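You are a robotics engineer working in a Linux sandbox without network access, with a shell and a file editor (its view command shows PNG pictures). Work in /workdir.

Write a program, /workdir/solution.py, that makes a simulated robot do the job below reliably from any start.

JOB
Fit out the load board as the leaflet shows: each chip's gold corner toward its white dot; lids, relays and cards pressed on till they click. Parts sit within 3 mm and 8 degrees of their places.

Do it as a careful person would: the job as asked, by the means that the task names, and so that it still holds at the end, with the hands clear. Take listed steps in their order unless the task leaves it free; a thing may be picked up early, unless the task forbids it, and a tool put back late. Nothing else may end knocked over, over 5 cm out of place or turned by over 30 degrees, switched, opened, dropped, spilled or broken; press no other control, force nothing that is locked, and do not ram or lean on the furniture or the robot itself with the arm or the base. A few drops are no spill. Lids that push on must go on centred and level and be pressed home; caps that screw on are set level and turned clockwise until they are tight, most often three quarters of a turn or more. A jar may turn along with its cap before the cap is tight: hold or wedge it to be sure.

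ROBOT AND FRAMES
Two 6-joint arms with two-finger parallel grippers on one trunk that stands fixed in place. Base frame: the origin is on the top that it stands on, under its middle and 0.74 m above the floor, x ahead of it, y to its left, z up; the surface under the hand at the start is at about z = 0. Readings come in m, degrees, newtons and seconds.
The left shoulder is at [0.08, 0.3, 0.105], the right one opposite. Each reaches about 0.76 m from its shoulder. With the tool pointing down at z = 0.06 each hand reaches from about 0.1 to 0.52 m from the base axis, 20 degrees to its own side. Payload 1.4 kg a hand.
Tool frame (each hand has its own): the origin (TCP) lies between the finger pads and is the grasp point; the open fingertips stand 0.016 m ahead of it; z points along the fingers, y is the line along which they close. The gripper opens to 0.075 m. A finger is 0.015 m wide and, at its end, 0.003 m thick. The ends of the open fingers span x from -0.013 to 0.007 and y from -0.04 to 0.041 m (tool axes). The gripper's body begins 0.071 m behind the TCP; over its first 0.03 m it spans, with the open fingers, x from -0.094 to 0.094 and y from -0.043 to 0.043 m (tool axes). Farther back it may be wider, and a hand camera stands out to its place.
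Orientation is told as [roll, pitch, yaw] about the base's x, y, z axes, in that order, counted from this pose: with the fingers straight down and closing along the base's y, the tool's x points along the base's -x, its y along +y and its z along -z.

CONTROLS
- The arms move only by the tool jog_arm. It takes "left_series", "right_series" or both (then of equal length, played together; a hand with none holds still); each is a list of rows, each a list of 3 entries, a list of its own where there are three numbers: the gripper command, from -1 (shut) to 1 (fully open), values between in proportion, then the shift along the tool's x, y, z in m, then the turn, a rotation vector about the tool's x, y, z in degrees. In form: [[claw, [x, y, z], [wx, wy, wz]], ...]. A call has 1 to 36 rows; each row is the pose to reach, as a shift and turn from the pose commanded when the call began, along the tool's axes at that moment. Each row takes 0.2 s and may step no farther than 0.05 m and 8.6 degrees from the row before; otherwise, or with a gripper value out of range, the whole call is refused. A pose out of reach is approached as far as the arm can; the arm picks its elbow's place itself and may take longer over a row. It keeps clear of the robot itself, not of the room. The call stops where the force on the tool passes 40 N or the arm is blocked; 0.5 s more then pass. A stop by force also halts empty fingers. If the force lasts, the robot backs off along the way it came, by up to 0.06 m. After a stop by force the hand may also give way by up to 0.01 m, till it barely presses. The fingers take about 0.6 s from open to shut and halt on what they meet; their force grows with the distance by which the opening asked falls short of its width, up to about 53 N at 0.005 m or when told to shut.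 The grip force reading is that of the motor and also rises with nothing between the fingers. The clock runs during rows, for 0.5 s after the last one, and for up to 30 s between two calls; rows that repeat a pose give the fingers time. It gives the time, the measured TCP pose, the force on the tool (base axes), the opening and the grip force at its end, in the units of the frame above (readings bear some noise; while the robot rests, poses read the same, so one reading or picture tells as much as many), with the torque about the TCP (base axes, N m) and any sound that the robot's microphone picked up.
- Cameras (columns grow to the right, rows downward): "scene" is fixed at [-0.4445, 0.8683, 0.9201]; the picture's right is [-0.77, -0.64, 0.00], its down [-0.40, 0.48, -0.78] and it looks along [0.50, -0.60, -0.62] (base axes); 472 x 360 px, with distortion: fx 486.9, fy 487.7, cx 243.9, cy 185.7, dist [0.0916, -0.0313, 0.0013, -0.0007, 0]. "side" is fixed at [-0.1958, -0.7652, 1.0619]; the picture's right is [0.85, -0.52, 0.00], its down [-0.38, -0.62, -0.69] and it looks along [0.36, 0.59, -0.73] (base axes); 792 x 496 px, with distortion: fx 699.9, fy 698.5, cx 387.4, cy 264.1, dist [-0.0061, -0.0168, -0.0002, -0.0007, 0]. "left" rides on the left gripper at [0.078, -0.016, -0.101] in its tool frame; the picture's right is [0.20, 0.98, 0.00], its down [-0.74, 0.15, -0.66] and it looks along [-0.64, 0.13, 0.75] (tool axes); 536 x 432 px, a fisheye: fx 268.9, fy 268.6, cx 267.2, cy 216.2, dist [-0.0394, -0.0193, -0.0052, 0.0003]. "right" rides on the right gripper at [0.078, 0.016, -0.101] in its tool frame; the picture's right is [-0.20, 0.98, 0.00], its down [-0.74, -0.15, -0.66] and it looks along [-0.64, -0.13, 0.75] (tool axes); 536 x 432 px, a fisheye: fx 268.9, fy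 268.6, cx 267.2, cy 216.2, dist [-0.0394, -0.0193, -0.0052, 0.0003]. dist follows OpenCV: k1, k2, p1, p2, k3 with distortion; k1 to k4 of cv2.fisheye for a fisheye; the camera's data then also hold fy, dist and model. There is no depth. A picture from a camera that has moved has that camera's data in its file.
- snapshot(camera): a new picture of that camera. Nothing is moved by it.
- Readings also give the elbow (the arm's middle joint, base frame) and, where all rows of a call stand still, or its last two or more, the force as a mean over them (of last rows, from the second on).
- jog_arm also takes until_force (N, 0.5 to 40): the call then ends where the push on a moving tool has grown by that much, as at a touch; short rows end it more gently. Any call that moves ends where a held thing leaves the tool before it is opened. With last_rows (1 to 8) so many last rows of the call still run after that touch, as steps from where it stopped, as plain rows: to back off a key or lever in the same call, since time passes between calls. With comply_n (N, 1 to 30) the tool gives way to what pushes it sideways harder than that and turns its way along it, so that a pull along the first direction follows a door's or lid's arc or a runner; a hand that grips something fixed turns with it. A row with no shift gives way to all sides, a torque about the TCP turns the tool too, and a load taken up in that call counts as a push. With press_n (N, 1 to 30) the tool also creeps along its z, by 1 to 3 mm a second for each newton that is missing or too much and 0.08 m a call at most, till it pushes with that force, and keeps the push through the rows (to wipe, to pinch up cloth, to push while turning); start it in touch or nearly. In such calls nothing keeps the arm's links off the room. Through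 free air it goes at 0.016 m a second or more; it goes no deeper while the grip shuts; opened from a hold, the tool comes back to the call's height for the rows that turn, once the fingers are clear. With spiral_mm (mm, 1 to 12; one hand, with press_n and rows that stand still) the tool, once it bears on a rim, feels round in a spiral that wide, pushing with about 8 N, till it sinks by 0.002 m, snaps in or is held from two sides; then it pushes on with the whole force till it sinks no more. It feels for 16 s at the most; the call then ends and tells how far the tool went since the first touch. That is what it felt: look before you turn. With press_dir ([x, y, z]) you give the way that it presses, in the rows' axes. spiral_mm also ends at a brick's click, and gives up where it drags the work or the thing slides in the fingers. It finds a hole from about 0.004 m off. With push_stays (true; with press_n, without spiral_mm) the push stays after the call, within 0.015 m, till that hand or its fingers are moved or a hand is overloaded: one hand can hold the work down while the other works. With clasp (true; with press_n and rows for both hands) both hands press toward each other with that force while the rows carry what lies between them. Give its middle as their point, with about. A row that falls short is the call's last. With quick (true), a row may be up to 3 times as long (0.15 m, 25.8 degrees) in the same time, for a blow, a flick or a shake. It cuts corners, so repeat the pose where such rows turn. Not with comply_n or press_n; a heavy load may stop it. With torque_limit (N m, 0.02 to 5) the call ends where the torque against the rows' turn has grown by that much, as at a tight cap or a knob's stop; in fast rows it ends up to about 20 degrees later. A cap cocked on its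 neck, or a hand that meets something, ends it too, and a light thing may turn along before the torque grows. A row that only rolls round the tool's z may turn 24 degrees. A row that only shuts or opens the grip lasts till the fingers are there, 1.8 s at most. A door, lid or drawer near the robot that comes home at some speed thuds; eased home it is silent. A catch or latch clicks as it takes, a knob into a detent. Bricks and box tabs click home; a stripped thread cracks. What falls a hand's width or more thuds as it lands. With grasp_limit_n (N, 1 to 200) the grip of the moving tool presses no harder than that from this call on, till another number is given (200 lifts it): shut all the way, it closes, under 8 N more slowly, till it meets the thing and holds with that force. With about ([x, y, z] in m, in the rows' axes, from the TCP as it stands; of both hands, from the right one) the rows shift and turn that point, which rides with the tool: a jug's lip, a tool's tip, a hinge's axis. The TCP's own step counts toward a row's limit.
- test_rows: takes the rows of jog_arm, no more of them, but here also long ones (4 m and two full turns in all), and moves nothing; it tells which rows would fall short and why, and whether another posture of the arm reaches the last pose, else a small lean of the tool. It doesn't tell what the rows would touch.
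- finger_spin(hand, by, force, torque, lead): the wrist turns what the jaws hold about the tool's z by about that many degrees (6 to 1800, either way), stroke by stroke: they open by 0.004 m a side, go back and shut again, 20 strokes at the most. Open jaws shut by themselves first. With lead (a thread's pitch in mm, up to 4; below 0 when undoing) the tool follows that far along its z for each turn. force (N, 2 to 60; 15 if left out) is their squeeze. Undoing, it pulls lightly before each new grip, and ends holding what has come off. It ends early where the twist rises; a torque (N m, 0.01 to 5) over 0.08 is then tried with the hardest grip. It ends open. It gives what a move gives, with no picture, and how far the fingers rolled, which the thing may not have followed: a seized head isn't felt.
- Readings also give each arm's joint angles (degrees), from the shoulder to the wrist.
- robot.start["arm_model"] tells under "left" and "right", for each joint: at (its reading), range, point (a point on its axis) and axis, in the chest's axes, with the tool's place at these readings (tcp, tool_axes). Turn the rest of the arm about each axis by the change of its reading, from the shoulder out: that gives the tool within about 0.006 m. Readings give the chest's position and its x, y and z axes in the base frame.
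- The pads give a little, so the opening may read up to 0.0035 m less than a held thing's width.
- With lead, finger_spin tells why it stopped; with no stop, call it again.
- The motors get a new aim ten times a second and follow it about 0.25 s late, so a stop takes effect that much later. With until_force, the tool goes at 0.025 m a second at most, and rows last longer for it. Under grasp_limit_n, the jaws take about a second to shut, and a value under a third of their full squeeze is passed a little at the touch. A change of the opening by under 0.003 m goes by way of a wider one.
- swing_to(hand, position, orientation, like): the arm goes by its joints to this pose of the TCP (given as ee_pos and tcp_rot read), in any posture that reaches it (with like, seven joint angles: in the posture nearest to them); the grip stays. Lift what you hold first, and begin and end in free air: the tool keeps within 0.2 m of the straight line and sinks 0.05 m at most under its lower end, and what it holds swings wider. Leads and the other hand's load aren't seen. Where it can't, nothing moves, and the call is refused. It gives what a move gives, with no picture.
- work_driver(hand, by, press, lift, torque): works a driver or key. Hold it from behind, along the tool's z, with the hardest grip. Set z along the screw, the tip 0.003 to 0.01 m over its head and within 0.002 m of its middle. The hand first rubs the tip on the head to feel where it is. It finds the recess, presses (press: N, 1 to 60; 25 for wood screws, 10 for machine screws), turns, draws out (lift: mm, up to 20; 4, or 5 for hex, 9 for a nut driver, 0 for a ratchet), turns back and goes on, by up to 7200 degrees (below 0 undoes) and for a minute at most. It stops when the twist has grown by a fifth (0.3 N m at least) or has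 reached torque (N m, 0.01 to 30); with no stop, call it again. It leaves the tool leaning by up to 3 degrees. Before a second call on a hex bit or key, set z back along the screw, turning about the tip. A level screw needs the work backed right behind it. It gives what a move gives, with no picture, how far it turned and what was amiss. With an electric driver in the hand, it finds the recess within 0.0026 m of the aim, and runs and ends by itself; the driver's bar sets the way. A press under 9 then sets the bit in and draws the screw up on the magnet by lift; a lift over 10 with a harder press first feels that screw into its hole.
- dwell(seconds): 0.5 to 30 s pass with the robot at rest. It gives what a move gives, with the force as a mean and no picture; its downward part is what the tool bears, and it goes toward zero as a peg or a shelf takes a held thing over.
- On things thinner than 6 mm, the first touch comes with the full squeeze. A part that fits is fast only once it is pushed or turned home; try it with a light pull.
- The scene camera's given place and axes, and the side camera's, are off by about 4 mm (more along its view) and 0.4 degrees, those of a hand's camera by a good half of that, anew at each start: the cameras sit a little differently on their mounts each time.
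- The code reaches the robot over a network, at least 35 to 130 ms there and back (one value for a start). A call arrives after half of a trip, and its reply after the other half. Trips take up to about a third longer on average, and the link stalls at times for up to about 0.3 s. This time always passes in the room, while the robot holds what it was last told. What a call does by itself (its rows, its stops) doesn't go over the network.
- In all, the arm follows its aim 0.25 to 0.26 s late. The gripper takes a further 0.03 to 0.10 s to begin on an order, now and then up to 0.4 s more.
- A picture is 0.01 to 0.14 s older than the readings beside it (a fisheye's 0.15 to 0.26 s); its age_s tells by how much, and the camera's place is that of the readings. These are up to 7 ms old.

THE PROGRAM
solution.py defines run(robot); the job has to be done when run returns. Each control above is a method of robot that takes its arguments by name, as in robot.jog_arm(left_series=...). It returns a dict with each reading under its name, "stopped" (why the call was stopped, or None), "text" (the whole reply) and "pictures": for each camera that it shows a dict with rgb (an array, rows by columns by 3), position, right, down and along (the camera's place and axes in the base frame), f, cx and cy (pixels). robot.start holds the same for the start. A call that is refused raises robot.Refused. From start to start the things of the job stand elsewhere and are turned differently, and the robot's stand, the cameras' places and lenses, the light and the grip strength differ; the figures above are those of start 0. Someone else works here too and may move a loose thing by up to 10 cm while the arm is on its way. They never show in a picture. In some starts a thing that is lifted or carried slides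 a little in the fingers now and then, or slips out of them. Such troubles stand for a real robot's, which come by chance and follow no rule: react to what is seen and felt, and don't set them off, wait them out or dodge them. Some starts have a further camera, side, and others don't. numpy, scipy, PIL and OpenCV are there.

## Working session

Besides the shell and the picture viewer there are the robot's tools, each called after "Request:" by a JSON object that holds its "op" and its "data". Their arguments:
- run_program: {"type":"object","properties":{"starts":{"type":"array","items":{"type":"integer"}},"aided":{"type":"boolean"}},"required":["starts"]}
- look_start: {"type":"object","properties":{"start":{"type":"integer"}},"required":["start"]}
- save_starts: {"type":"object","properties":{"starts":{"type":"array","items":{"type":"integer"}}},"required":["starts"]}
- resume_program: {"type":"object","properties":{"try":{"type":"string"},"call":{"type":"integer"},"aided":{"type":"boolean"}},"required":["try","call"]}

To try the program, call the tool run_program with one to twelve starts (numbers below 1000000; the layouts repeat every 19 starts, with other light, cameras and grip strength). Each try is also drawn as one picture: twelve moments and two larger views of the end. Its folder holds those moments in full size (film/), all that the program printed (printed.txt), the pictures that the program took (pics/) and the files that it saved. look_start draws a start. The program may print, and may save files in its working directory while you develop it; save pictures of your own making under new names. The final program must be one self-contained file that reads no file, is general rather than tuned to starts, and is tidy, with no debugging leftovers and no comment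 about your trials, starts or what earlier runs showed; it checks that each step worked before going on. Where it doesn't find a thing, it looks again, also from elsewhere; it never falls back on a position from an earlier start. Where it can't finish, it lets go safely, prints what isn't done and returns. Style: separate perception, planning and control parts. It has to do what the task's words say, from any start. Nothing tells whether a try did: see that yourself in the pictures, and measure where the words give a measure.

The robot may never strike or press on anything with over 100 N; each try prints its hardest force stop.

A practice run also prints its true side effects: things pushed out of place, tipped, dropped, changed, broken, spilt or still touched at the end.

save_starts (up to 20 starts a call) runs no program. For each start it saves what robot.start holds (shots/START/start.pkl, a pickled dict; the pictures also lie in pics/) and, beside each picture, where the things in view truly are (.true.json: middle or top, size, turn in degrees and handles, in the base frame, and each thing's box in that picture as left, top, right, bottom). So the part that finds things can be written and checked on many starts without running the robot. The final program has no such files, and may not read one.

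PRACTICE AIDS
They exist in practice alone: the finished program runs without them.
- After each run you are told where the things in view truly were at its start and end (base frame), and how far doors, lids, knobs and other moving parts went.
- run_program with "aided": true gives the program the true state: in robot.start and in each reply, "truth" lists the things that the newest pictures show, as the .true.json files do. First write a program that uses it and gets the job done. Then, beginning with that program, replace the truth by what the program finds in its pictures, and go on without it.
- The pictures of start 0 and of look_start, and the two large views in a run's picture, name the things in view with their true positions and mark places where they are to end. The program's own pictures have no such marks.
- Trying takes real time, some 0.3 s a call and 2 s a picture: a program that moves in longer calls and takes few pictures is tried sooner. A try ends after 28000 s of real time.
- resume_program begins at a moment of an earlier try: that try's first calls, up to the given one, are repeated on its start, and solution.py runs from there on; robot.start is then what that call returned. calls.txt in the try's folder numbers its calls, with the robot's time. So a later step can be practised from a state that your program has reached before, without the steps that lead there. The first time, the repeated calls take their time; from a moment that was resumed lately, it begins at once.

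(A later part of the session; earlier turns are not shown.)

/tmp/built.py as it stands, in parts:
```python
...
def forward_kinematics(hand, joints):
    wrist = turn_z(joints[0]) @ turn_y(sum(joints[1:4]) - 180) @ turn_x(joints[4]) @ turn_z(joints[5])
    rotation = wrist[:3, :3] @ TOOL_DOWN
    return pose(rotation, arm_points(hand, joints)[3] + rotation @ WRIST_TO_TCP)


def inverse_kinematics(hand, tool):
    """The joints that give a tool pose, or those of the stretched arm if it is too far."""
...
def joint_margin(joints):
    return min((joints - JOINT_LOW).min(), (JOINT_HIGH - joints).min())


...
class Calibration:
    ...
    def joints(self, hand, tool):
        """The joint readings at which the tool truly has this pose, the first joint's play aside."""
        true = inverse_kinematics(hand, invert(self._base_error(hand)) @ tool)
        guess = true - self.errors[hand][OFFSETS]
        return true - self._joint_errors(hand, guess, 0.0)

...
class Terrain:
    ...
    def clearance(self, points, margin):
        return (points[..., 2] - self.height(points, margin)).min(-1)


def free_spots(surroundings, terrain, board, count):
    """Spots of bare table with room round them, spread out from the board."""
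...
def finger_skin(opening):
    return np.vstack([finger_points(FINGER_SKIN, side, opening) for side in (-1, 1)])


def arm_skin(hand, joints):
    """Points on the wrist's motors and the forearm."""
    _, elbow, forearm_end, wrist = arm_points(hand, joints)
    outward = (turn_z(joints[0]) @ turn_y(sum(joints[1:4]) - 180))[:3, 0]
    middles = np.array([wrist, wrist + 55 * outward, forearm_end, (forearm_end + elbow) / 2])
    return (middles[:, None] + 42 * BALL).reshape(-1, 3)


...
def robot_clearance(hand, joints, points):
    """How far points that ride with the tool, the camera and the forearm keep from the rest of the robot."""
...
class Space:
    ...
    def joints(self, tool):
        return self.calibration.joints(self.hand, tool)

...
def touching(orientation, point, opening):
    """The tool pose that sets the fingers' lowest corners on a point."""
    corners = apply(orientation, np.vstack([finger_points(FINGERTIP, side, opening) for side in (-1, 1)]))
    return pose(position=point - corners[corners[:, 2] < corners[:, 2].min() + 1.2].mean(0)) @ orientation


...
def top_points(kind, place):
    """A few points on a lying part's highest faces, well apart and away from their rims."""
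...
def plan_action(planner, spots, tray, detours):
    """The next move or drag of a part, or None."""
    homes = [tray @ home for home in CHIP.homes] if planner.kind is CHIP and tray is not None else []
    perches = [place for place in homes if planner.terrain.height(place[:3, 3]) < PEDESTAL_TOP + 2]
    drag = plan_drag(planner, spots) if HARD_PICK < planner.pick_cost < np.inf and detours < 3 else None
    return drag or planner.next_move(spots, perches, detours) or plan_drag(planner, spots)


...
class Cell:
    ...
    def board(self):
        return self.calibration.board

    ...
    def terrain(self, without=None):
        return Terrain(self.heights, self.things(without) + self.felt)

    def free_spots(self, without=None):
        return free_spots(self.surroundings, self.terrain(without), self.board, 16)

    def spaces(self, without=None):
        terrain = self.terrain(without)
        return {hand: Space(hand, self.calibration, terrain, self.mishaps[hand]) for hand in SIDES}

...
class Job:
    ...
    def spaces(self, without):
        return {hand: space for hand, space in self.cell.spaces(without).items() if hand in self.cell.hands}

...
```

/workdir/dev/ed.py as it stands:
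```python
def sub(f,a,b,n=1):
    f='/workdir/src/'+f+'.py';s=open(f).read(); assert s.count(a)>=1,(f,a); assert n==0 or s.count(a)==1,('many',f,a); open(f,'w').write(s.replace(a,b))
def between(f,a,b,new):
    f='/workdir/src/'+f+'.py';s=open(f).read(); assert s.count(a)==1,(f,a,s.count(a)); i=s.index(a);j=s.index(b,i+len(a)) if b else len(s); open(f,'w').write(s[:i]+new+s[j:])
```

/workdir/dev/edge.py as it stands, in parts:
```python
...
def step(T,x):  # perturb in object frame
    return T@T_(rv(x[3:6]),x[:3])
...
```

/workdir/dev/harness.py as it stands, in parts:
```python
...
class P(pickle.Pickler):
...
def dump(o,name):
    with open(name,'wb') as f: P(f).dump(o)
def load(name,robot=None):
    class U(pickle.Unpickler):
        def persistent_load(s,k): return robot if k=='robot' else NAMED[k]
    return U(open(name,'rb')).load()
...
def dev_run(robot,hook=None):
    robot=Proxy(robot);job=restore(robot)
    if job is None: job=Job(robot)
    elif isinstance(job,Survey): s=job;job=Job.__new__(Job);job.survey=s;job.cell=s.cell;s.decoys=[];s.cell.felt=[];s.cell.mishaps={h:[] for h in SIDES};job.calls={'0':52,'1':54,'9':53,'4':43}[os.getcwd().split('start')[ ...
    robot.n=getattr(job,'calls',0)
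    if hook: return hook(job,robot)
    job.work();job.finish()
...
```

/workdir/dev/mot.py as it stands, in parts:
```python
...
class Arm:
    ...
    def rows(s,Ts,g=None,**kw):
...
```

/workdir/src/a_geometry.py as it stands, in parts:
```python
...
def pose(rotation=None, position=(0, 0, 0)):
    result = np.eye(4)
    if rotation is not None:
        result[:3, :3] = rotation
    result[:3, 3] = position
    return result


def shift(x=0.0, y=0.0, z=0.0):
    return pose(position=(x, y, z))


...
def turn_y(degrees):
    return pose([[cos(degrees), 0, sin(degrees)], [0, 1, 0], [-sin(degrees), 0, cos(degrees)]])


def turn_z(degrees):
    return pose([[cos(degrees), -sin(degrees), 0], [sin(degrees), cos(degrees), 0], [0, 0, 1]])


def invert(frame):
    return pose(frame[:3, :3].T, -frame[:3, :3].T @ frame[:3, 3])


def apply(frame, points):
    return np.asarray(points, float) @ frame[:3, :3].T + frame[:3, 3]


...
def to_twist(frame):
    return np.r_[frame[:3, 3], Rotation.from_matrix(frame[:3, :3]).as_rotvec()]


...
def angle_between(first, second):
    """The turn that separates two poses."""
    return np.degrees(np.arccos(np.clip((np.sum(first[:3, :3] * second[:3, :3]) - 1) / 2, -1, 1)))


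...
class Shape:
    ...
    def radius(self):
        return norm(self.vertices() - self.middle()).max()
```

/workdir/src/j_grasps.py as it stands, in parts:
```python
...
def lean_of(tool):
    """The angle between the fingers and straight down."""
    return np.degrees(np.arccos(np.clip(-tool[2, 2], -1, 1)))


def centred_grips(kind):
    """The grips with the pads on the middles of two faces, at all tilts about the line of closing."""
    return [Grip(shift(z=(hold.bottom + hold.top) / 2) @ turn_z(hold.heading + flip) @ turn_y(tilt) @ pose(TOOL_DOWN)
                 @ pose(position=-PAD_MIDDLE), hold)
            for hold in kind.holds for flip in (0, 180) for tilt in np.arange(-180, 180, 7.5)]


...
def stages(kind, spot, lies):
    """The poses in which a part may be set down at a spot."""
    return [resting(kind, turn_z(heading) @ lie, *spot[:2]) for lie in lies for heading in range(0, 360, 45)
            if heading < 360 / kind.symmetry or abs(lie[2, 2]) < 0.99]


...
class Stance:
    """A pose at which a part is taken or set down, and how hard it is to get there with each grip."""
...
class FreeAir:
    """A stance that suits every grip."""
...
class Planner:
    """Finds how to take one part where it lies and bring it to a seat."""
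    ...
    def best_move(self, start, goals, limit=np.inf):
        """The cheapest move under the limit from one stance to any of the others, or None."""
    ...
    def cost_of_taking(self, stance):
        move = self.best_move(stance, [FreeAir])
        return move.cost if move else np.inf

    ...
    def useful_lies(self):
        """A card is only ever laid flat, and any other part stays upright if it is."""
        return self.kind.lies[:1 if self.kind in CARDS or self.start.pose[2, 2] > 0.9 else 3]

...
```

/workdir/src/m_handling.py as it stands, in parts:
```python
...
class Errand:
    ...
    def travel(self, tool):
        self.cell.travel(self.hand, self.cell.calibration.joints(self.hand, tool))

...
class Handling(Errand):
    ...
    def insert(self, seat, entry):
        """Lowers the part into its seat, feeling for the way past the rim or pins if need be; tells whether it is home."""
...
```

```bash
cd /workdir; cat src/h_terrain.py; cat dev/g1.py
```

```text
from g_finder import *


# ======================================================================================================================
# Perception: what is in the way
# ======================================================================================================================

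HULL_LEVELS = np.array([2.0, 8, 15, 24, 34, 46, 60, 75])
UNKNOWN_HEIGHT = 85.0
LEAFLET_SLOPE = 1.9
BASE_PLATE, POST_FOOT_HEIGHT = (50, 114), 46.0


def silhouette(view, things, grow):
    """A mask of the pixels that the given things cover."""
    mask = np.zeros(view.zones.shape, np.uint8)
    for shape, place in things:
        for corners in shape.corners:
            around = np.vstack([corners, (corners[:, None] + corners[None, ::3]).reshape(-1, 3) / 2])
            pixels = view.project(apply(place, around))
            if (norm(pixels - view.centre) < IMAGE_CIRCLE).any():
                cv2.fillConvexPoly(mask, cv2.convexHull(pixels.round().astype(np.int32)), 1)
    return cv2.dilate(mask, np.ones((2 * grow + 1,) * 2, np.uint8))


def leaflet_heights(paper):
    """Each leaflet leans back from its foot, the straight front edge of a large patch of paper."""
    heights = np.zeros(paper.shape)
    rows, columns = np.indices(paper.shape)
    count, labels = cv2.connectedComponents(cv2.morphologyEx(paper.astype(np.uint8), cv2.MORPH_OPEN, np.ones((9, 9))))
    for patch in (labels == label for label in range(1, count)):
        across = np.flatnonzero(patch.any(0))
        front = patch.argmax(0)[across]
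        if len(across) > 30:
            slope = np.clip(np.median(front[25:] - front[:-25]) / 25, -0.4, 0.4)
            offset = np.median(front - slope * across)
            foot = across[abs(front - offset - slope * across) < 3]
            depth = rows - offset - slope * columns
            along = columns + slope * depth
            within = (along > foot.min(initial=999) - 1.5) & (along < foot.max(initial=0) + 1.5)
            heights = np.maximum(heights, within * LEAFLET_SLOPE * MAP_STEP * (depth + 1))
    return heights


class Surroundings:
    """Carves out the room over the table: a point seen against the bare table is free."""

    def __init__(self):
        self.free = np.zeros((len(HULL_LEVELS), *MAP_CELLS.shape[:2]), np.float32)
        self.taken, self.seen = np.zeros_like(self.free), np.zeros(MAP_CELLS.shape[:2], bool)

    def add(self, view, known):
        table = likeness(view, "table", cv2.GaussianBlur(view.rgb, (0, 0), 0.8)) > 0.5
        verdict = np.select([view.zones > 0, table, silhouette(view, known, 3) == 0], [0, 1, 2], 3).astype(np.uint8)
        distances = norm(MAP_CELLS - view.eye)
        near = distances < 620
        weights = (400 / distances[near]) ** 2
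        for level, height in reversed(list(enumerate(HULL_LEVELS))):
            seen = lookup(verdict, view.project(MAP_CELLS[near] + (0, 0, height)), cv2.INTER_NEAREST)
            self.free[level][near] += weights * (seen == 1)
            self.taken[level][near] += weights * (seen == 2)
        self.seen[near] |= seen > 0

    def bare(self):
        """The cells that are known to be bare table."""
        return self.free[0] > self.taken[0]

    def open_area(self):
        """The cells with a fair share of bare table round them."""
        return cv2.blur(self.bare().astype(np.float32), (21, 21)) > 0.2

    def heights(self, board):
        blocked = (self.taken > 4.0 * self.free) | ~self.seen
        heights = np.where(blocked.all(0), UNKNOWN_HEIGHT, np.r_[0, HULL_LEVELS[1:]][blocked.argmin(0)])
        heights *= cv2.morphologyEx(blocked[0].astype(np.uint8), cv2.MORPH_OPEN, np.ones((2, 2), np.uint8))
        rows, columns = np.nonzero(cv2.erode(self.bare().astype(np.uint8), np.ones((5, 5), np.uint8)))
        on_table = np.zeros(heights.shape, bool)
        on_table[max(0, rows.min() - 1):, max(0, columns.min() - 1):columns.max() + 2] = True
        for hand in SIDES:
            heights[(abs(MAP_CELLS - arm_base(hand))[..., :2] < BASE_PLATE).all(-1)] = 0
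        by_post = norm(MAP_CELLS) < 75
        heights[by_post] = np.minimum(heights[by_post], POST_FOOT_HEIGHT)
        behind = MAP_CELLS[..., 0] - board[0, 3]
        paper = (self.taken[0] > self.free[0]) & on_table & (behind > 150) & (behind < 370)
        return np.maximum(heights * on_table, leaflet_heights(paper))


def assumed_heights():
    """A cautious guess at the surroundings, before they have been seen."""
    return np.maximum(70.0, LEAFLET_SLOPE * (MAP_CELLS[..., 0] - 430))


class Terrain:
    """The height of everything on the table, in cells of a millimetre."""

    def __init__(self, heights, things):
        size = np.array(heights.shape[::-1]) * MAP_STEP
        self.origin = MAP_CELLS[0, 0, :2] - (MAP_STEP - 1) / 2
        self.maps = {0: cv2.resize((4 * heights).astype(np.int16), tuple(size), interpolation=cv2.INTER_NEAREST)}
        solids = [apply(place, corners) for shape, place in things for corners in shape.corners]
        drawn = np.zeros_like(self.maps[0])
        for corners in sorted(solids, key=lambda corners: corners[:, 2].max()):
            outline = cv2.convexHull((8 * (corners[:, :2] - self.origin)[:, ::-1]).round().astype(np.int32))
            cv2.fillConvexPoly(drawn, outline, int(4 * corners[:, 2].max()), shift=3)
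        np.maximum(self.maps[0], drawn, out=self.maps[0])

    def height(self, points, margin=0):
        """The greatest height within a margin of each point."""
        if margin not in self.maps:
            self.maps[margin] = cv2.dilate(self.maps[0], np.ones((2 * margin + 1,) * 2, np.uint8))
        cells = np.clip((points[..., :2] - self.origin + 0.5).astype(int), 0, np.array(self.maps[0].shape) - 1)
        return self.maps[margin][cells[..., 0], cells[..., 1]] / 4

    def clearance(self, points, margin):
        return (points[..., 2] - self.height(points, margin)).min(-1)


def free_spots(surroundings, terrain, board, count):
    """Spots of bare table with room round them, spread out from the board."""
    bare = cv2.erode(surroundings.bare().astype(np.uint8), np.ones((19, 19), np.uint8))
    spots = MAP_CELLS[::3, ::3][bare[::3, ::3] > 0]
    spots = spots[(terrain.height(spots, 42) < 3) & (terrain.height(spots, 80) < 50) & (spots[:, 0] > 90)]
    spots = spots[np.min([norm((spots - arm_base(hand))[:, :2]) for hand in SIDES], 0) > 170]
    chosen = []
    for spot in spots[np.argsort(norm(spots - board[:3, 3]))]:
        if len(chosen) < count and all(norm(spot - other) > 70 for other in chosen):
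            chosen.append(spot)
    return chosen
from f5 import *
KN={k.name:k for k in KINDS}
def world(s):
    vs,ex=load_views(f'sv/{s}.pkl');cal=ex['cal'];su,known=pickle.load(open(f'sv/su{s}.pkl','rb'));tr,found=pickle.load(open(f'sv/found{s}.pkl','rb'))
    c=Cell.__new__(Cell);c.calibration=cal;c.surroundings=su;c.heights=su.heights(cal.board);c.tray=tr.pose;c.seated={};c.felt=[];c.loose=[Part(KN[n],m.pose) for n,ok,m in found];c.mishaps={h:[] for h in SIDES}
    c.hands=[h for h in SIDES if cal.knows(h)]
    return c,vs
def solve(c,p,st):
    txt='';t=time.time()
    for hop in range(5):
        sp={h:x for h,x in c.spaces(p).items() if h in c.hands};P=Planner(sp,p.kind,p.pose,c.board@st.seat);spots=free_spots(c.surroundings,P.terrain,c.board,16)
        per=[c.tray@h for h in CHIP.homes if P.terrain.height((c.tray@h)[:3,3])<24] if p.kind is CHIP else []
        m=P.next_move(spots,per,hop)
        if m is None or (P.pick_cost>HARD_PICK and P.pick_cost<np.inf):
            d=plan_drag(P,spots)
            if d: txt+=' DRAG%s%.1f(%d,%s)'%(d.hand[0],d.cost,lean_of(d.tool),d.way[:2].round());p.pose=pose(position=d.way)@p.pose;continue
        if m is None: txt+=' NONE@%d,%d'%tuple(p.middle[:2]);break
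        txt+=' %s%.1f(%d/%d,g%d%s)'%(m.hand[0],m.cost,lean_of(p.pose@m.skew@m.grip.frame),lean_of(m.goal@m.grip.frame),m.opening-m.grip.hold.width,'' if angle_between(m.skew,np.eye(4))<1 else ' skew%d'%angle_between(m.skew,np.eye(4)))
        p.pose=m.goal
        if m.final: break
    return st.kind.name.split()[-1][:3]+txt+('[%ds]'%(time.time()-t) if time.time()-t>3 else '')
def one(a):
    s,*xy=map(int,a.split(','));c,vs=world(s);out=[];t0=time.time()
    if xy:
        p=min(c.loose,key=lambda p:norm(p.middle[:2]-xy));print(a,solve(c,p,[st for st in STEPS if st.kind is p.kind][-1]),flush=True);return
    for st in STEPS:
        for p in [p for p in c.loose if p.kind is st.kind][:1]:
            r=solve(c,p,st);c.loose.remove(p);c.seated[st.name]=st
            if r.count('(')>1 or '[' in r or 'NONE' in r: out.append(r)
    print(s,round(time.time()-t0),'s:',' | '.join(out),flush=True)
if __name__=='__main__':
    from multiprocessing import Pool
    Pool(2).map(one,sys.argv[1:] or [str(i) for i in range(19)],1)
```

```bash
cd /workdir; ls ck | grep 028_start36 | sort -t@ -k2 -n | head -20; sed -n 215,242p runs/028_start36/log.txt | cut -c1-160; cat > dev/p1.py <<'E'
from harness import *
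f=sorted(glob.glob(f'/workdir/ck/{sys.argv[1]}@*'),key=lambda f:float(f.split('@')[1][:-4]))[0];job=load(f);cell=job.cell;step=STEPS[int(sys.argv[2])]
print(cell.hands,cell.board[:3,3],{h:len(m) for h,m in cell.mishaps.items()})
for part in cell.loose:
    if part.kind is step.kind:
        t0=time.time();P=Planner(job.spaces(part),step.kind,part.pose,cell.board@step.seat);spots=cell.free_spots(part)
        print(part.middle,part.pose[2,:3],'pick',P.pick_cost,'direct',P.direct and P.direct.cost,'spots',[s[:2].tolist() for s in spots])
        m=P.best_move(type('F',(),{'pose':None,'lean_costs':0.,'tool':FreeAir.tool,'strain':FreeAir.strain}),P.seats);print('seat from air',m and (m.cost,m.hand,lean_of(m.goal@m.grip.frame),m.grip.hold))
        a=plan_action(P,spots,cell.tray,part.detours);print(type(a).__name__,a and (a.cost,a.hand,getattr(a,'final',0),getattr(a,'way',0),getattr(a,'goal',0)),'%.1fs'%(time.time()-t0))
E
python dev/p1.py 028_start36_10 11
```

```text
028_start36_survey@85.4.pkl
028_start36_0@149.0.pkl
028_start36_1@182.8.pkl
028_start36_2@211.3.pkl
028_start36_3@246.2.pkl
028_start36_4@278.3.pkl
028_start36_5@307.8.pkl
028_start36_6@345.3.pkl
028_start36_7@383.9.pkl
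028_start36_8@417.0.pkl
028_start36_9@446.4.pkl
028_start36_10@477.6.pkl
028_start36_11@859.6.pkl
028_start36_12@891.1.pkl
028_start36_13@958.0.pkl
028_start36_14@1199.0.pkl
028_start36_15@1321.1.pkl
028_start36_11@1740.8.pkl
orange relay in K1 at [167. 158.  16.] left 0.4 ('final', 0, 0, 21, 37) #255
 inspect 2.59 [0.21 0.55 0.47 0.25 0.76 1.4 ] #258
 down [ 0.75 -1.17 -0.25  0.18  0.11  0.43] #261
 closed 20.3 [ 0.72 -1.27 -0.25  0.18  0.11  0.43] #262
  held 2.34 0 [ 0.2  -0.08  0.49  0.02 -0.4  -0.01] #265
  board fit 0.93 746 #265
  board [-0.04  0.1  -0.14  0.2   0.33  0.01] #265
  now [ 0.26 -0.3   9.33] 0.14 #266
  held 2.25 0 [-0.13 -0.06  0.1   0.02 -0.14 -0.01] #267
  board fit 0.93 720 #267
  board [ 0.17 -0.43  0.04 -0.11 -0.02  0.02] #267
  in [0.28 0.28 5.61] 8.0 [1.8, 0.9, 5.8] #268
  pushed [0.4  0.22 4.23] [2.3, 0.8, 8.4] #269
  home [0.26 0.47 4.42] [3.5, 1.3, 7.2] #270
   press [332.41 432.33  46.69] [0.6, 1.4, 9.6] False #271
   press [332.5  432.22  43.29] [0.4, 0.9, 11.0] True #272
  released [0.13 0.03 0.83] True #275
  board fit 0.92 773 #276
 SEAT orange relay in K1 2.35 [-0.18 -0.08  0.84 -0.72  0.48 -0.2 ] #276
 TRUTH [-4. -1. -0.] -90.0 1 [0.014, 0.044] #276
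CK 10 call 276 t 477.6 cpu 80 #276
white relay in K2 at [436. 153.   9.] left 0.6 ('stage [397. 436.   8.]', 8, 8, 21, 37) #276
 inspect 2.07 [ 0.66 -0.14  0.17  0.17 -0.7   0.28] #279
 down [ 0.79  0.51  1.26  0.04  0.03 -0.11] #282
 closed 19.9 [ 1.54  0.75  0.76 -0.06  0.33 -0.13] #283
  held 1.3 0 [-1.25 -0.19  0.97 -0.01  0.39 -0.1 ] #286
 set down [ 0.54 -0.18  0.    0.02  0.16 -0.05] [ 0.   -0.18 -0.54] #289
white relay in K2 at [412. 436.   8.] left 0.6 ('stage [397. 436.   8.]', 8, 8, 21, 37) #292
['left'] [293.66 375.47  14.3 ] {'left': 0, 'right': 0}
[436.16 152.66   8.86] [-1.    0.    0.01] pick 0.4366495218176126 direct None spots [[412.0, 436.0], [412.0, 292.0], [292.0, 556.0], [364.0, 556.0], [220.0, 556.0], [292.0, 628.0], [364.0, 628.0], [160.0, 604.0], [496.0, 184.0], [172.0, 112.0], [100.0, 124.0], [304.0, 700.0], [412.0, 688.0], [568.0, 184.0], [124.0, 52.0], [364.0, 748.0]]
seat from air (np.float64(0.36071428399659866), 'left', np.float64(0.0), Hold(heading=0, width=21, length=16, bottom=8, top=30, cost=0.0))
Move (np.float64(0.5663626033500923), 'left', False, 0, array([[  0.  ,   0.  ,   1.  , 397.1 ],
       [  0.  ,   1.  ,   0.  , 436.  ],
       [ -1.  ,   0.  ,   0.  ,   7.95],
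       [  0.  ,   0.  ,   0.  ,   1.  ]])) 12.5s
```

```bash
cd /workdir/dev; python - <<'E'
from ed import *
between('j_grasps','    def fetching','    def next_move','''    def stepping_stones(self, spot):
        """The stages at a spot from which the part can be taken up again and put down the right way up."""
        righted = [Stance(self, stage, False) for stage in stages(self.kind, spot, self.kind.lies[:1])]
        return [Stance(self, stage, False) for stage in stages(self.kind, spot, self.useful_lies())
                if self.best_move(Stance(self, stage, True), righted, 2 * HARD_PICK)]

    def fetching(self, spots):
        """A move that just brings a part nearer or turns it round, if need be with jaws that meet it askew, or None."""
        middle, stones = pose(position=self.kind.shape.middle()), {}
        for turn in [np.eye(4)] + (SKEWS if self.kind.shape.radius() < 28 else []):
            skew = middle @ turn @ invert(middle)
            start = Stance(self, self.start.pose @ skew, True)
            for index, spot in enumerate(spots if self.cost_of_taking(start) < np.inf else ()):
                if index not in stones:
                    stones[index] = self.stepping_stones(spot)
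                move = self.best_move(start, stones[index], 2 * HARD_PICK)
                if move:
                    return move._replace(skew=skew)
        return None

''')
E
cd ..; python dev/p1.py 028_start36_10 11;  python dev/p1.py 028_start32_10 11
```

```text
['left'] [293.66 375.47  14.3 ] {'left': 0, 'right': 0}
[436.16 152.66   8.86] [-1.    0.    0.01] pick 0.4366495218176126 direct None spots [[412.0, 436.0], [412.0, 292.0], [292.0, 556.0], [364.0, 556.0], [220.0, 556.0], [292.0, 628.0], [364.0, 628.0], [160.0, 604.0], [496.0, 184.0], [172.0, 112.0], [100.0, 124.0], [304.0, 700.0], [412.0, 688.0], [568.0, 184.0], [124.0, 52.0], [364.0, 748.0]]
seat from air (np.float64(0.36071428399659866), 'left', np.float64(0.0), Hold(heading=0, width=21, length=16, bottom=8, top=30, cost=0.0))
Move (np.float64(0.9410722375038942), 'left', False, 0, array([[ -0.  ,   1.  ,  -0.  , 412.  ],
       [ -0.  ,  -0.  ,  -1.  , 450.9 ],
       [ -1.  ,   0.  ,   0.  ,   7.95],
       [  0.  ,   0.  ,   0.  ,   1.  ]])) 11.4s
['right', 'left'] [287.58 -74.22  14.3 ] {'left': 0, 'right': 0}
[ 105.27 -380.12   15.16] [0.01 0.   1.  ] pick inf direct None spots [[160.0, -56.0], [160.0, 16.0], [400.0, 64.0], [244.0, 100.0], [376.0, 136.0], [232.0, 172.0], [304.0, 208.0], [376.0, 208.0], [232.0, 244.0], [304.0, 280.0], [376.0, 280.0], [172.0, -428.0], [232.0, 316.0], [544.0, -380.0], [448.0, 304.0], [424.0, -464.0]]
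seat from air (np.float64(0.36071428399659866), 'right', np.float64(0.0), Hold(heading=0, width=21, length=16, bottom=8, top=30, cost=0.0))
NoneType None 5.7s
```

```bash
cd /workdir; cat > dev/p2.py <<'E'
from harness import *
f=sorted(glob.glob(f'/workdir/ck/028_start32_10@*'))[0];job=load(f);cell=job.cell;step=STEPS[11]
part=[p for p in cell.loose if p.kind is step.kind][0];sp=job.spaces(part)['right'];kind=part.kind
print(part.pose);print(top_points(kind,part.pose))
def info(tool,op):
    j=sp.joints(tool);fing=finger_skin(op);bulk=np.vstack([BODY_SKIN,CAMERA_SKIN*(1,1,1),fing[fing[:,2]<-25]])
    return (round(joint_margin(j),1),round(sp.terrain.clearance(apply(tool,bulk),5)-3),round(sp.terrain.clearance(arm_skin('right',j),12)-3),round(robot_clearance('right',j,np.vstack([BODY_SKIN,fing])),1),round(sp.terrain.clearance(apply(tool,fing[fing[:,2]>-25]),2),1)),j.round()
R=[]
for pt in top_points(kind,part.pose):
  for o in [turn_z(side)@turn_y(lean)@turn_z(h-side)@pose(TOOL_DOWN) for lean in (0,7,14,20,26,35,42,50) for side in range(0,360 if lean else 1,15) for h in range(0,360,15)]:
    t=touching(o,pt,0.);i,j=info(t,0);R.append((min(i[0]-1.5,i[1],i[2],i[3]),round(lean_of(t)),i,j))
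R.sort(key=lambda r:-r[0])
for r in R[:12]:print(r)
R=[]
for g in centred_grips(kind):
  for sk in [np.eye(4)]+SKEWS:
    m=pose(position=kind.shape.middle());t=part.pose@m@sk@invert(m)@g.frame
    if lean_of(t)<60: i,j=info(t,g.hold.width+12);R.append((min(i[0]-1.5,i[1],i[2],i[3]),round(lean_of(t)),round(angle_between(sk,np.eye(4))),i,j))
R.sort(key=lambda r:-r[0])
for r in R[:12]:print(r)
E
python dev/p2.py; ls runs/028_start32/film
```

```text
[[  -0.83   -0.56    0.01  105.17]
 [   0.56   -0.83    0.   -380.12]
 [   0.01    0.      1.      0.26]
 [   0.      0.      0.      1.  ]]
[array([ 105.27, -380.12,   30.  ])]
(np.float64(1.1), 42, (np.float64(15.3), 39, 94, np.float64(1.1), np.float64(29.5)), array([-13., -11., 144.,  72., -36., -56.]))
(np.float64(1.1), 50, (np.float64(12.6), 23, 68, np.float64(1.1), np.float64(29.5)), array([ -8.,  -2., 142.,  74., -38., -66.]))
(np.float64(0.9), 50, (np.float64(10.2), 21, 77, np.float64(0.9), np.float64(29.3)), array([ -9.,  -6., 143.,  77., -39., -80.]))
(np.float64(0.7), 42, (np.float64(13.2), 37, 103, np.float64(0.7), np.float64(29.4)), array([-15., -15., 144.,  74., -36., -69.]))
(np.float64(0.6), 7, (np.float64(19.3), 71, 167, np.float64(0.6), np.float64(29.4)), array([-50., -29., 144.,  68.,   5.,  50.]))
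(np.float64(0.4), 50, (np.float64(8.1), 41, 75, np.float64(0.4), np.float64(29.3)), array([-18.,  -0., 139.,  79., -36., -85.]))
(np.float64(0.4), 50, (np.float64(10.3), 47, 58, np.float64(0.4), np.float64(29.5)), array([-18.,   3., 138.,  77., -36., -71.]))
(np.float64(0.3), 26, (np.float64(19.6), 54, 166, np.float64(0.3), np.float64(28.7)), array([-31., -37., 148.,  67., -27., -45.]))
(np.float64(0.3), 35, (np.float64(15.9), 50, 124, np.float64(0.3), np.float64(29.4)), array([-22., -22., 145.,  71., -33., -58.]))
(np.float64(0.2), 42, (np.float64(11.3), 54, 100, np.float64(0.2), np.float64(29.4)), array([-24.,  -9., 141.,  76., -34., -76.]))
(np.float64(0.2), 42, (np.float64(13.4), 53, 91, np.float64(0.2), np.float64(29.5)), array([-23.,  -6., 140.,  74., -33., -62.]))
(np.float64(0.1), 20, (np.float64(21.2), 66, 167, np.float64(0.1), np.float64(28.9)), array([-40., -31., 145.,  66., -21., -36.]))
(np.float64(-6.1), 7, 33, (np.float64(24.3), 50, 142, np.float64(-6.1), np.float64(12.4)), array([-39., -26., 148.,  62.,  -5.,  34.]))
(np.float64(-6.2), 14, 37, (np.float64(21.7), 47, 138, np.float64(-6.2), np.float64(8.4)), array([-58., -20., 144.,  65.,   8.,  54.]))
(np.float64(-6.4), 14, 33, (np.float64(21.6), 47, 137, np.float64(-6.4), np.float64(8.6)), array([-58., -20., 144.,  65.,   7.,  54.]))
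(np.float64(-6.8), 16, 37, (np.float64(21.6), 41, 128, np.float64(-6.8), np.float64(7.8)), array([-51., -15., 142.,  65.,   3.,  48.]))
(np.float64(-6.8), 16, 33, (np.float64(21.4), 41, 126, np.float64(-6.8), np.float64(7.9)), array([-51., -14., 142.,  66.,   3.,  47.]))
(np.float64(-7.0), 14, 33, (np.float64(24.1), 43, 112, np.float64(-7.0), np.float64(11.8)), array([-35., -17., 145.,  63.,  -8.,  29.]))
(np.float64(-7.0), 14, 34, (np.float64(21.6), 46, 136, np.float64(-7.0), np.float64(8.4)), array([-57., -19., 144.,  65.,   6.,  53.]))
(np.float64(-7.1), 8, 30, (np.float64(24.4), 49, 127, np.float64(-7.1), np.float64(12.5)), array([-39., -25., 148.,  63.,  -6.,  34.]))
(np.float64(-7.1), 17, 34, (np.float64(21.3), 40, 124, np.float64(-7.1), np.float64(7.7)), array([-50., -13., 142.,  66.,   2.,  47.]))
(np.float64(-7.3), 20, 37, (np.float64(21.0), 34, 113, np.float64(-7.3), np.float64(7.2)), array([-46.,  -8., 141.,  66.,  -0.,  43.]))
(np.float64(-7.4), 15, 30, (np.float64(23.9), 42, 109, np.float64(-7.4), np.float64(11.9)), array([-34., -16., 145.,  63.,  -9.,  29.]))
(np.float64(-7.4), 21, 33, (np.float64(20.8), 34, 111, np.float64(-7.4), np.float64(7.3)), array([-45.,  -7., 140.,  66.,  -1.,  42.]))
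00_0s.png
01_64s.png
02_140s.png
03_288s.png
04_451s.png
05_703s.png
06_992s.png
07_1257s.png
08_1579s.png
09_2164s.png
10_2682s.png
11_3329s.png
```

```bash
cd /workdir; ls shots | head -30; ls shots/13 shots/13/pics; python - <<'E'
import json,glob
for f in glob.glob('/workdir/shots/13/**/*.true.json',recursive=True):
    d=json.load(open(f));d=d if isinstance(d,list) else d.get('things',d)
    print(f,[(t['name'],t.get('centre'),t.get('box')) for t in d if 'white' in t['name']])
E
```

```text
0
1
10
11
12
13
14
15
16
17
18
2
3
4
5
6
7
8
9
shots/13:
pics
start.pkl

shots/13/pics:
000_left.json
000_left.png
000_left.true.json
000_right.json
000_right.png
000_right.true.json
000_scene.json
000_scene.png
000_scene.true.json
000_side.json
000_side.png
000_side.true.json
/workdir/shots/13/pics/000_side.true.json [('white relay', [0.107, -0.382, 0.015], [476, 373, 489, 387])]
/workdir/shots/13/pics/000_scene.true.json [('white relay', [0.107, -0.382, 0.015], None)]
/workdir/shots/13/pics/000_right.true.json [('white relay', [0.107, -0.382, 0.015], None)]
/workdir/shots/13/pics/000_left.true.json [('white relay', [0.107, -0.382, 0.015], None)]
```

```bash
cd /workdir; python - <<'E'
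import cv2,numpy as np
im=cv2.imread('shots/13/pics/000_side.png');c=im[300:450,400:580];cv2.imwrite('v/sv.png',np.hstack([cv2.resize(im,None,fx=750/496,fy=750/496),cv2.resize(c,None,fx=5,fy=5,interpolation=cv2.INTER_CUBIC)]))
E
grep -rn "ARM_FOOT\|foot" dev/*.py | head -10; ls dev
```

```text
dev/exp1.py:33:        v=a.look();show('done',v,(step.kind.shape,board@seat,(),False));log([(t['centre'],t['yaw'],t['tilt'],t.get('foot_top_z')) for t in robot.truth if step.kind.name in t['name']])
dev/harness.py:50:        if ts: t=min(ts,key=lambda t:norm(np.array(t['centre'])*1000-c));log(' TRUTH',(np.array(t['centre'])*1000-c).round(),t['yaw'],t['tilt'],t.get('foot_top_z'))
__pycache__
b1.py
b2.py
b3.py
b4.py
b5.py
b6.py
bak
base.py
build.py
c1.py
c2.py
cal0.pkl
cal1.pkl
cal11.pkl
cal13.pkl
cal18.pkl
cal7.pkl
cal_old.py
devsol.sh
dg.py
ed.py
edge.py
exp1.py
f1.pkl
f1.py
f2.py
f3.py
f4.py
f5.py
f6.py
f7.py
g1.py
g2.py
g3.py
g4.py
g5.py
h1.py
h2.py
h3.py
h4.py
h5.py
h6.py
h7.py
harness.py
hs.py
lg.py
models.py
mot.py
p1.py
p2.py
plot.py
probe.pkl
rec.py
sh.py
stub_survey.py
sv
t.py
viz.py
x1.py
```

View /workdir/v/sv.png

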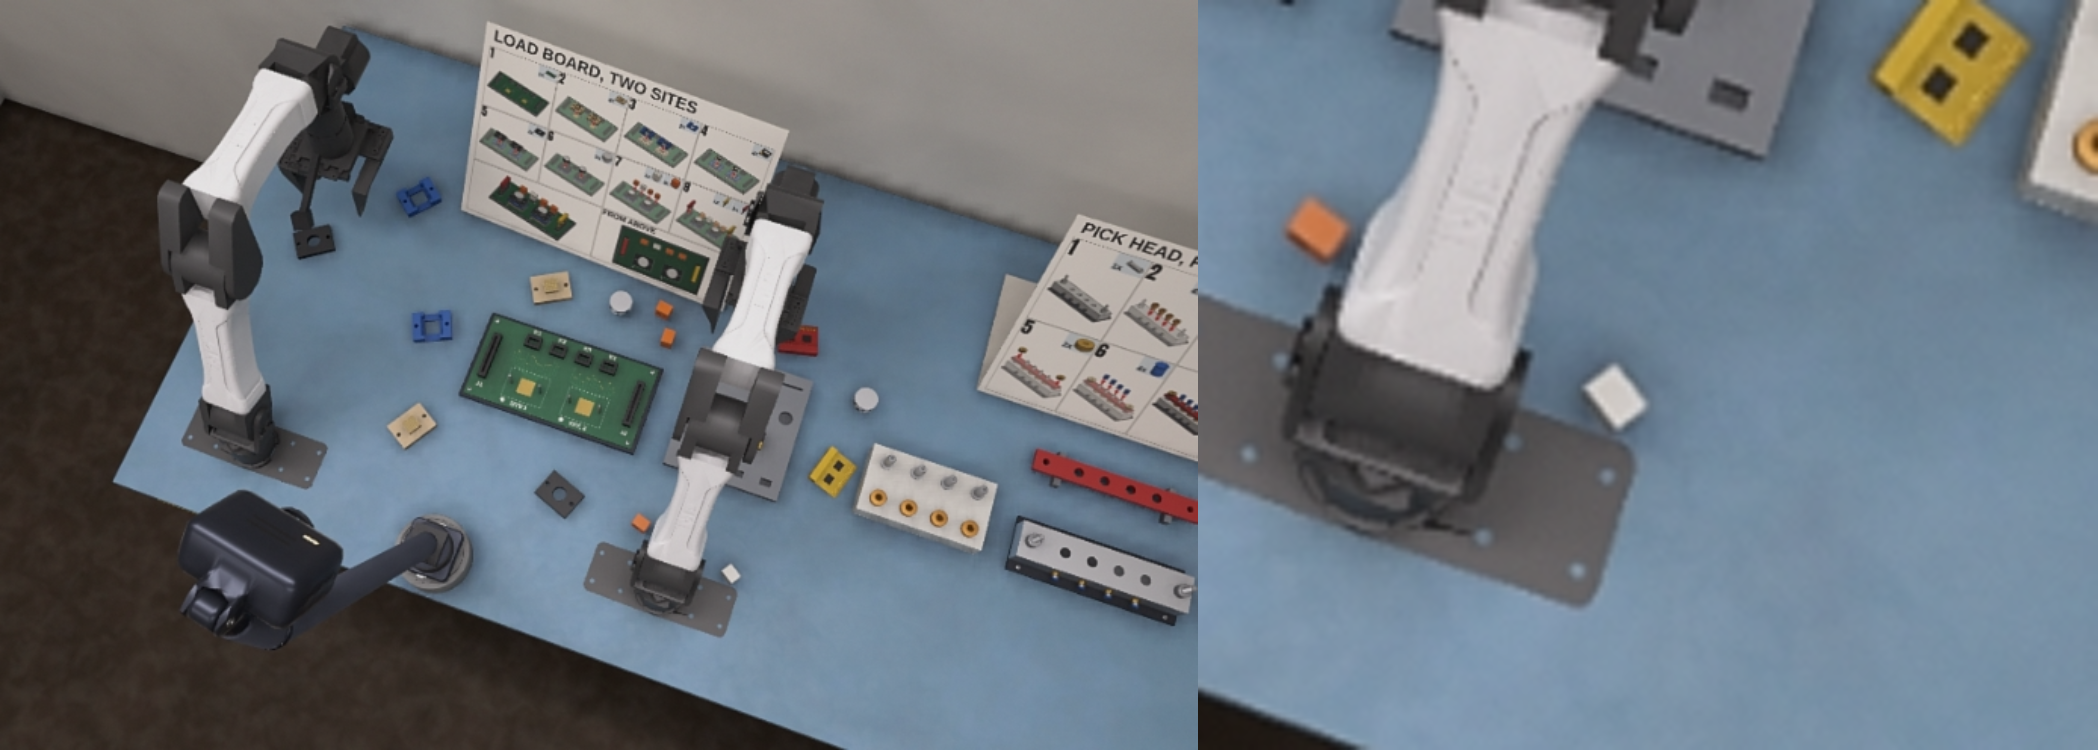

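```bash
cd /workdir; cat dev/devsol.sh; cat > solution.py <<'E'
import sys;sys.path.insert(0,'/workdir/dev')
from harness import *
def hook(job,robot):
    cell=job.cell;kind=WHITE_RELAY;arm=cell.arms['right'];sp=cell.spaces()['right']
    place=shift(105.2,-380.1,0.2)@turn_z(146)
    cell.travel('right',np.array([-45,-25,125,80,0,0.]))
    rng=np.random.default_rng(0);C=[]
    m=pose(position=kind.shape.middle())
    while len(C)<420:
        o=turn_z(rng.uniform(0,360));o=o@turn_y(rng.uniform(0,35))@invert(o)@turn_z(rng.uniform(0,360))@pose(TOOL_DOWN)
        t=pose(position=(105+rng.uniform(-8,14),-380+rng.uniform(-15,15),rng.uniform(25,50)))@o
        j=inverse_kinematics('right',t);op=rng.choice([0,30.])
        c=robot_clearance('right',j,np.vstack([BODY_SKIN,finger_skin(op)]))
        if joint_margin(j)>3 and -22<c<8: C.append((t,op,c))
    R=[]
    for t,op,c in C:
        back=invert(forward_kinematics('right',arm.command));rows=[]
        for q in (shift(x=25,z=60)@t,t):
            w=to_twist(back@q);rows.append([float(2*op/75-1),(w[:3]/1000).tolist(),np.degrees(w[3:]).tolist()])
        r=robot.r.test_rows(right_series=rows);R.append((t,op,c,r['text']))
    pickle.dump(R,open('/workdir/dev/probe2.pkl','wb'))
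def run(robot): dev_run(robot,hook)
E
```

```text
cat > /workdir/solution.py <<'F'
import sys;sys.path[:0]=['/workdir/dev']
from harness import dev_run
def run(robot): dev_run(robot)
F
```

Request:
{"op": "resume_program", "data": {"try": "028_start32", "call": 50, "aided": true}}

```text
start 32: the program ran to its end; ended at 131 s after 421 calls; force stops 0; side effects: none; picture: runs/029_start32/film.png
truly, at the start (base frame, m): contact block middle [0.422, -0.011, 0.009], turned 119.0 degrees; chip nest middle [0.495, 0.229, 0.007], turned 139.0 degrees; set-up chip middle [0.297, -0.308, 0.025], turned -90.0 degrees; heat sink middle [0.427, -0.116, 0.014], turned -152.0 degrees; contact block middle [0.159, 0.101, 0.009], turned 148.0 degrees; chip nest middle [0.308, 0.131, 0.007], turned 114.0 degrees; set-up chip middle [0.297, -0.356, 0.025], turned 0.0 degrees; heat sink middle [0.403, -0.487, 0.014], turned -164.0 degrees; socket lid middle [0.375, 0.348, 0.005], turned -55.0 degrees; socket lid middle [0.136, -0.128, 0.005], turned -111.0 degrees; orange relay middle [0.399, -0.197, 0.015], turned 1.0 degrees; white relay middle [0.107, -0.382, 0.015], turned 56.0 degrees; orange relay middle [0.438, -0.178, 0.015], turned 80.0 degrees; orange relay middle [0.132, -0.247, 0.015], turned 72.0 degrees; red plug-in card middle [0.467, -0.374, 0.004], turned -167.0 degrees; yellow plug-in card middle [0.293, -0.474, 0.004], turned 71.0 degrees
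truly, at the end (base frame, m): contact block middle [0.422, -0.011, 0.009], turned 119.0 degrees; chip nest middle [0.495, 0.229, 0.007], turned 139.0 degrees; set-up chip middle [0.297, -0.308, 0.025], turned -90.0 degrees; heat sink middle [0.427, -0.116, 0.014], turned -152.0 degrees; contact block middle [0.159, 0.101, 0.009], turned 148.0 degrees; chip nest middle [0.308, 0.131, 0.007], turned 114.0 degrees; set-up chip middle [0.297, -0.356, 0.025], turned 0.0 degrees; heat sink middle [0.403, -0.487, 0.014], turned -164.0 degrees; socket lid middle [0.375, 0.348, 0.005], turned -55.0 degrees; socket lid middle [0.136, -0.128, 0.005], turned -111.0 degrees; orange relay middle [0.399, -0.197, 0.015], turned 1.0 degrees; white relay middle [0.107, -0.382, 0.015], turned 56.0 degrees; orange relay middle [0.438, -0.178, 0.015], turned 80.0 degrees; orange relay middle [0.132, -0.247, 0.015], turned 72.0 degrees; red plug-in card middle [0.467, -0.374, 0.004], turned -167.0 degrees; yellow plug-in card middle [0.293, -0.474, 0.004], turned 71.0 degrees
```

```bash
cd /workdir; sh dev/devsol.sh; cat > dev/p3.py <<'E'
from harness import *
import re,collections
R=pickle.load(open('/workdir/dev/probe2.pkl','rb'))
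print(collections.Counter(re.sub(r'[-\d.]+','#',r[3])[:330] for r in R).most_common(8))
E
python dev/p3.py
```

```text
[("right hand would fall short: row # (row #: the arm would meet the robot's body; short by # m and # degrees; no clear posture reaches the last pose from here)", 187), ("right hand would fall short: row #, # (row #: the arm would meet the robot's body; short by # m and # degrees; no clear posture reaches the last pose from here)", 126), ("right hand would fall short: row # (row #: the arm would meet the robot's body; short by # m and # degrees; no clear posture reaches the last pose from here; it does with the tool turned by [#, #, #] degrees about the base axes)", 53), ('right hand would fall short: row #, # (row #: joint # at its end (# is at the shoulder); short by # m and # degrees; no clear posture reaches the last pose from here)', 19), ('every row is in reach', 13), ('right hand would fall short: row #, # (row #: joint # at its end (# is at the shoulder); short by # m and # degrees; no clear posture reaches the last pose from here; it does with the tool turned by [#, #, #] degrees about the base axes)', 11), ("right hand would fall short: row #, # (row #: the arm would meet the robot's body; short by # m and # degrees; no clear posture reaches the last pose from here; it does with the tool turned by [#, #, #] degrees about the base axes)", 10), ('right hand would fall short: row # (row #: joint # at its end (# is at the shoulder); short by # m and # degrees; another posture of the arm reaches the last pose)', 1)]
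```

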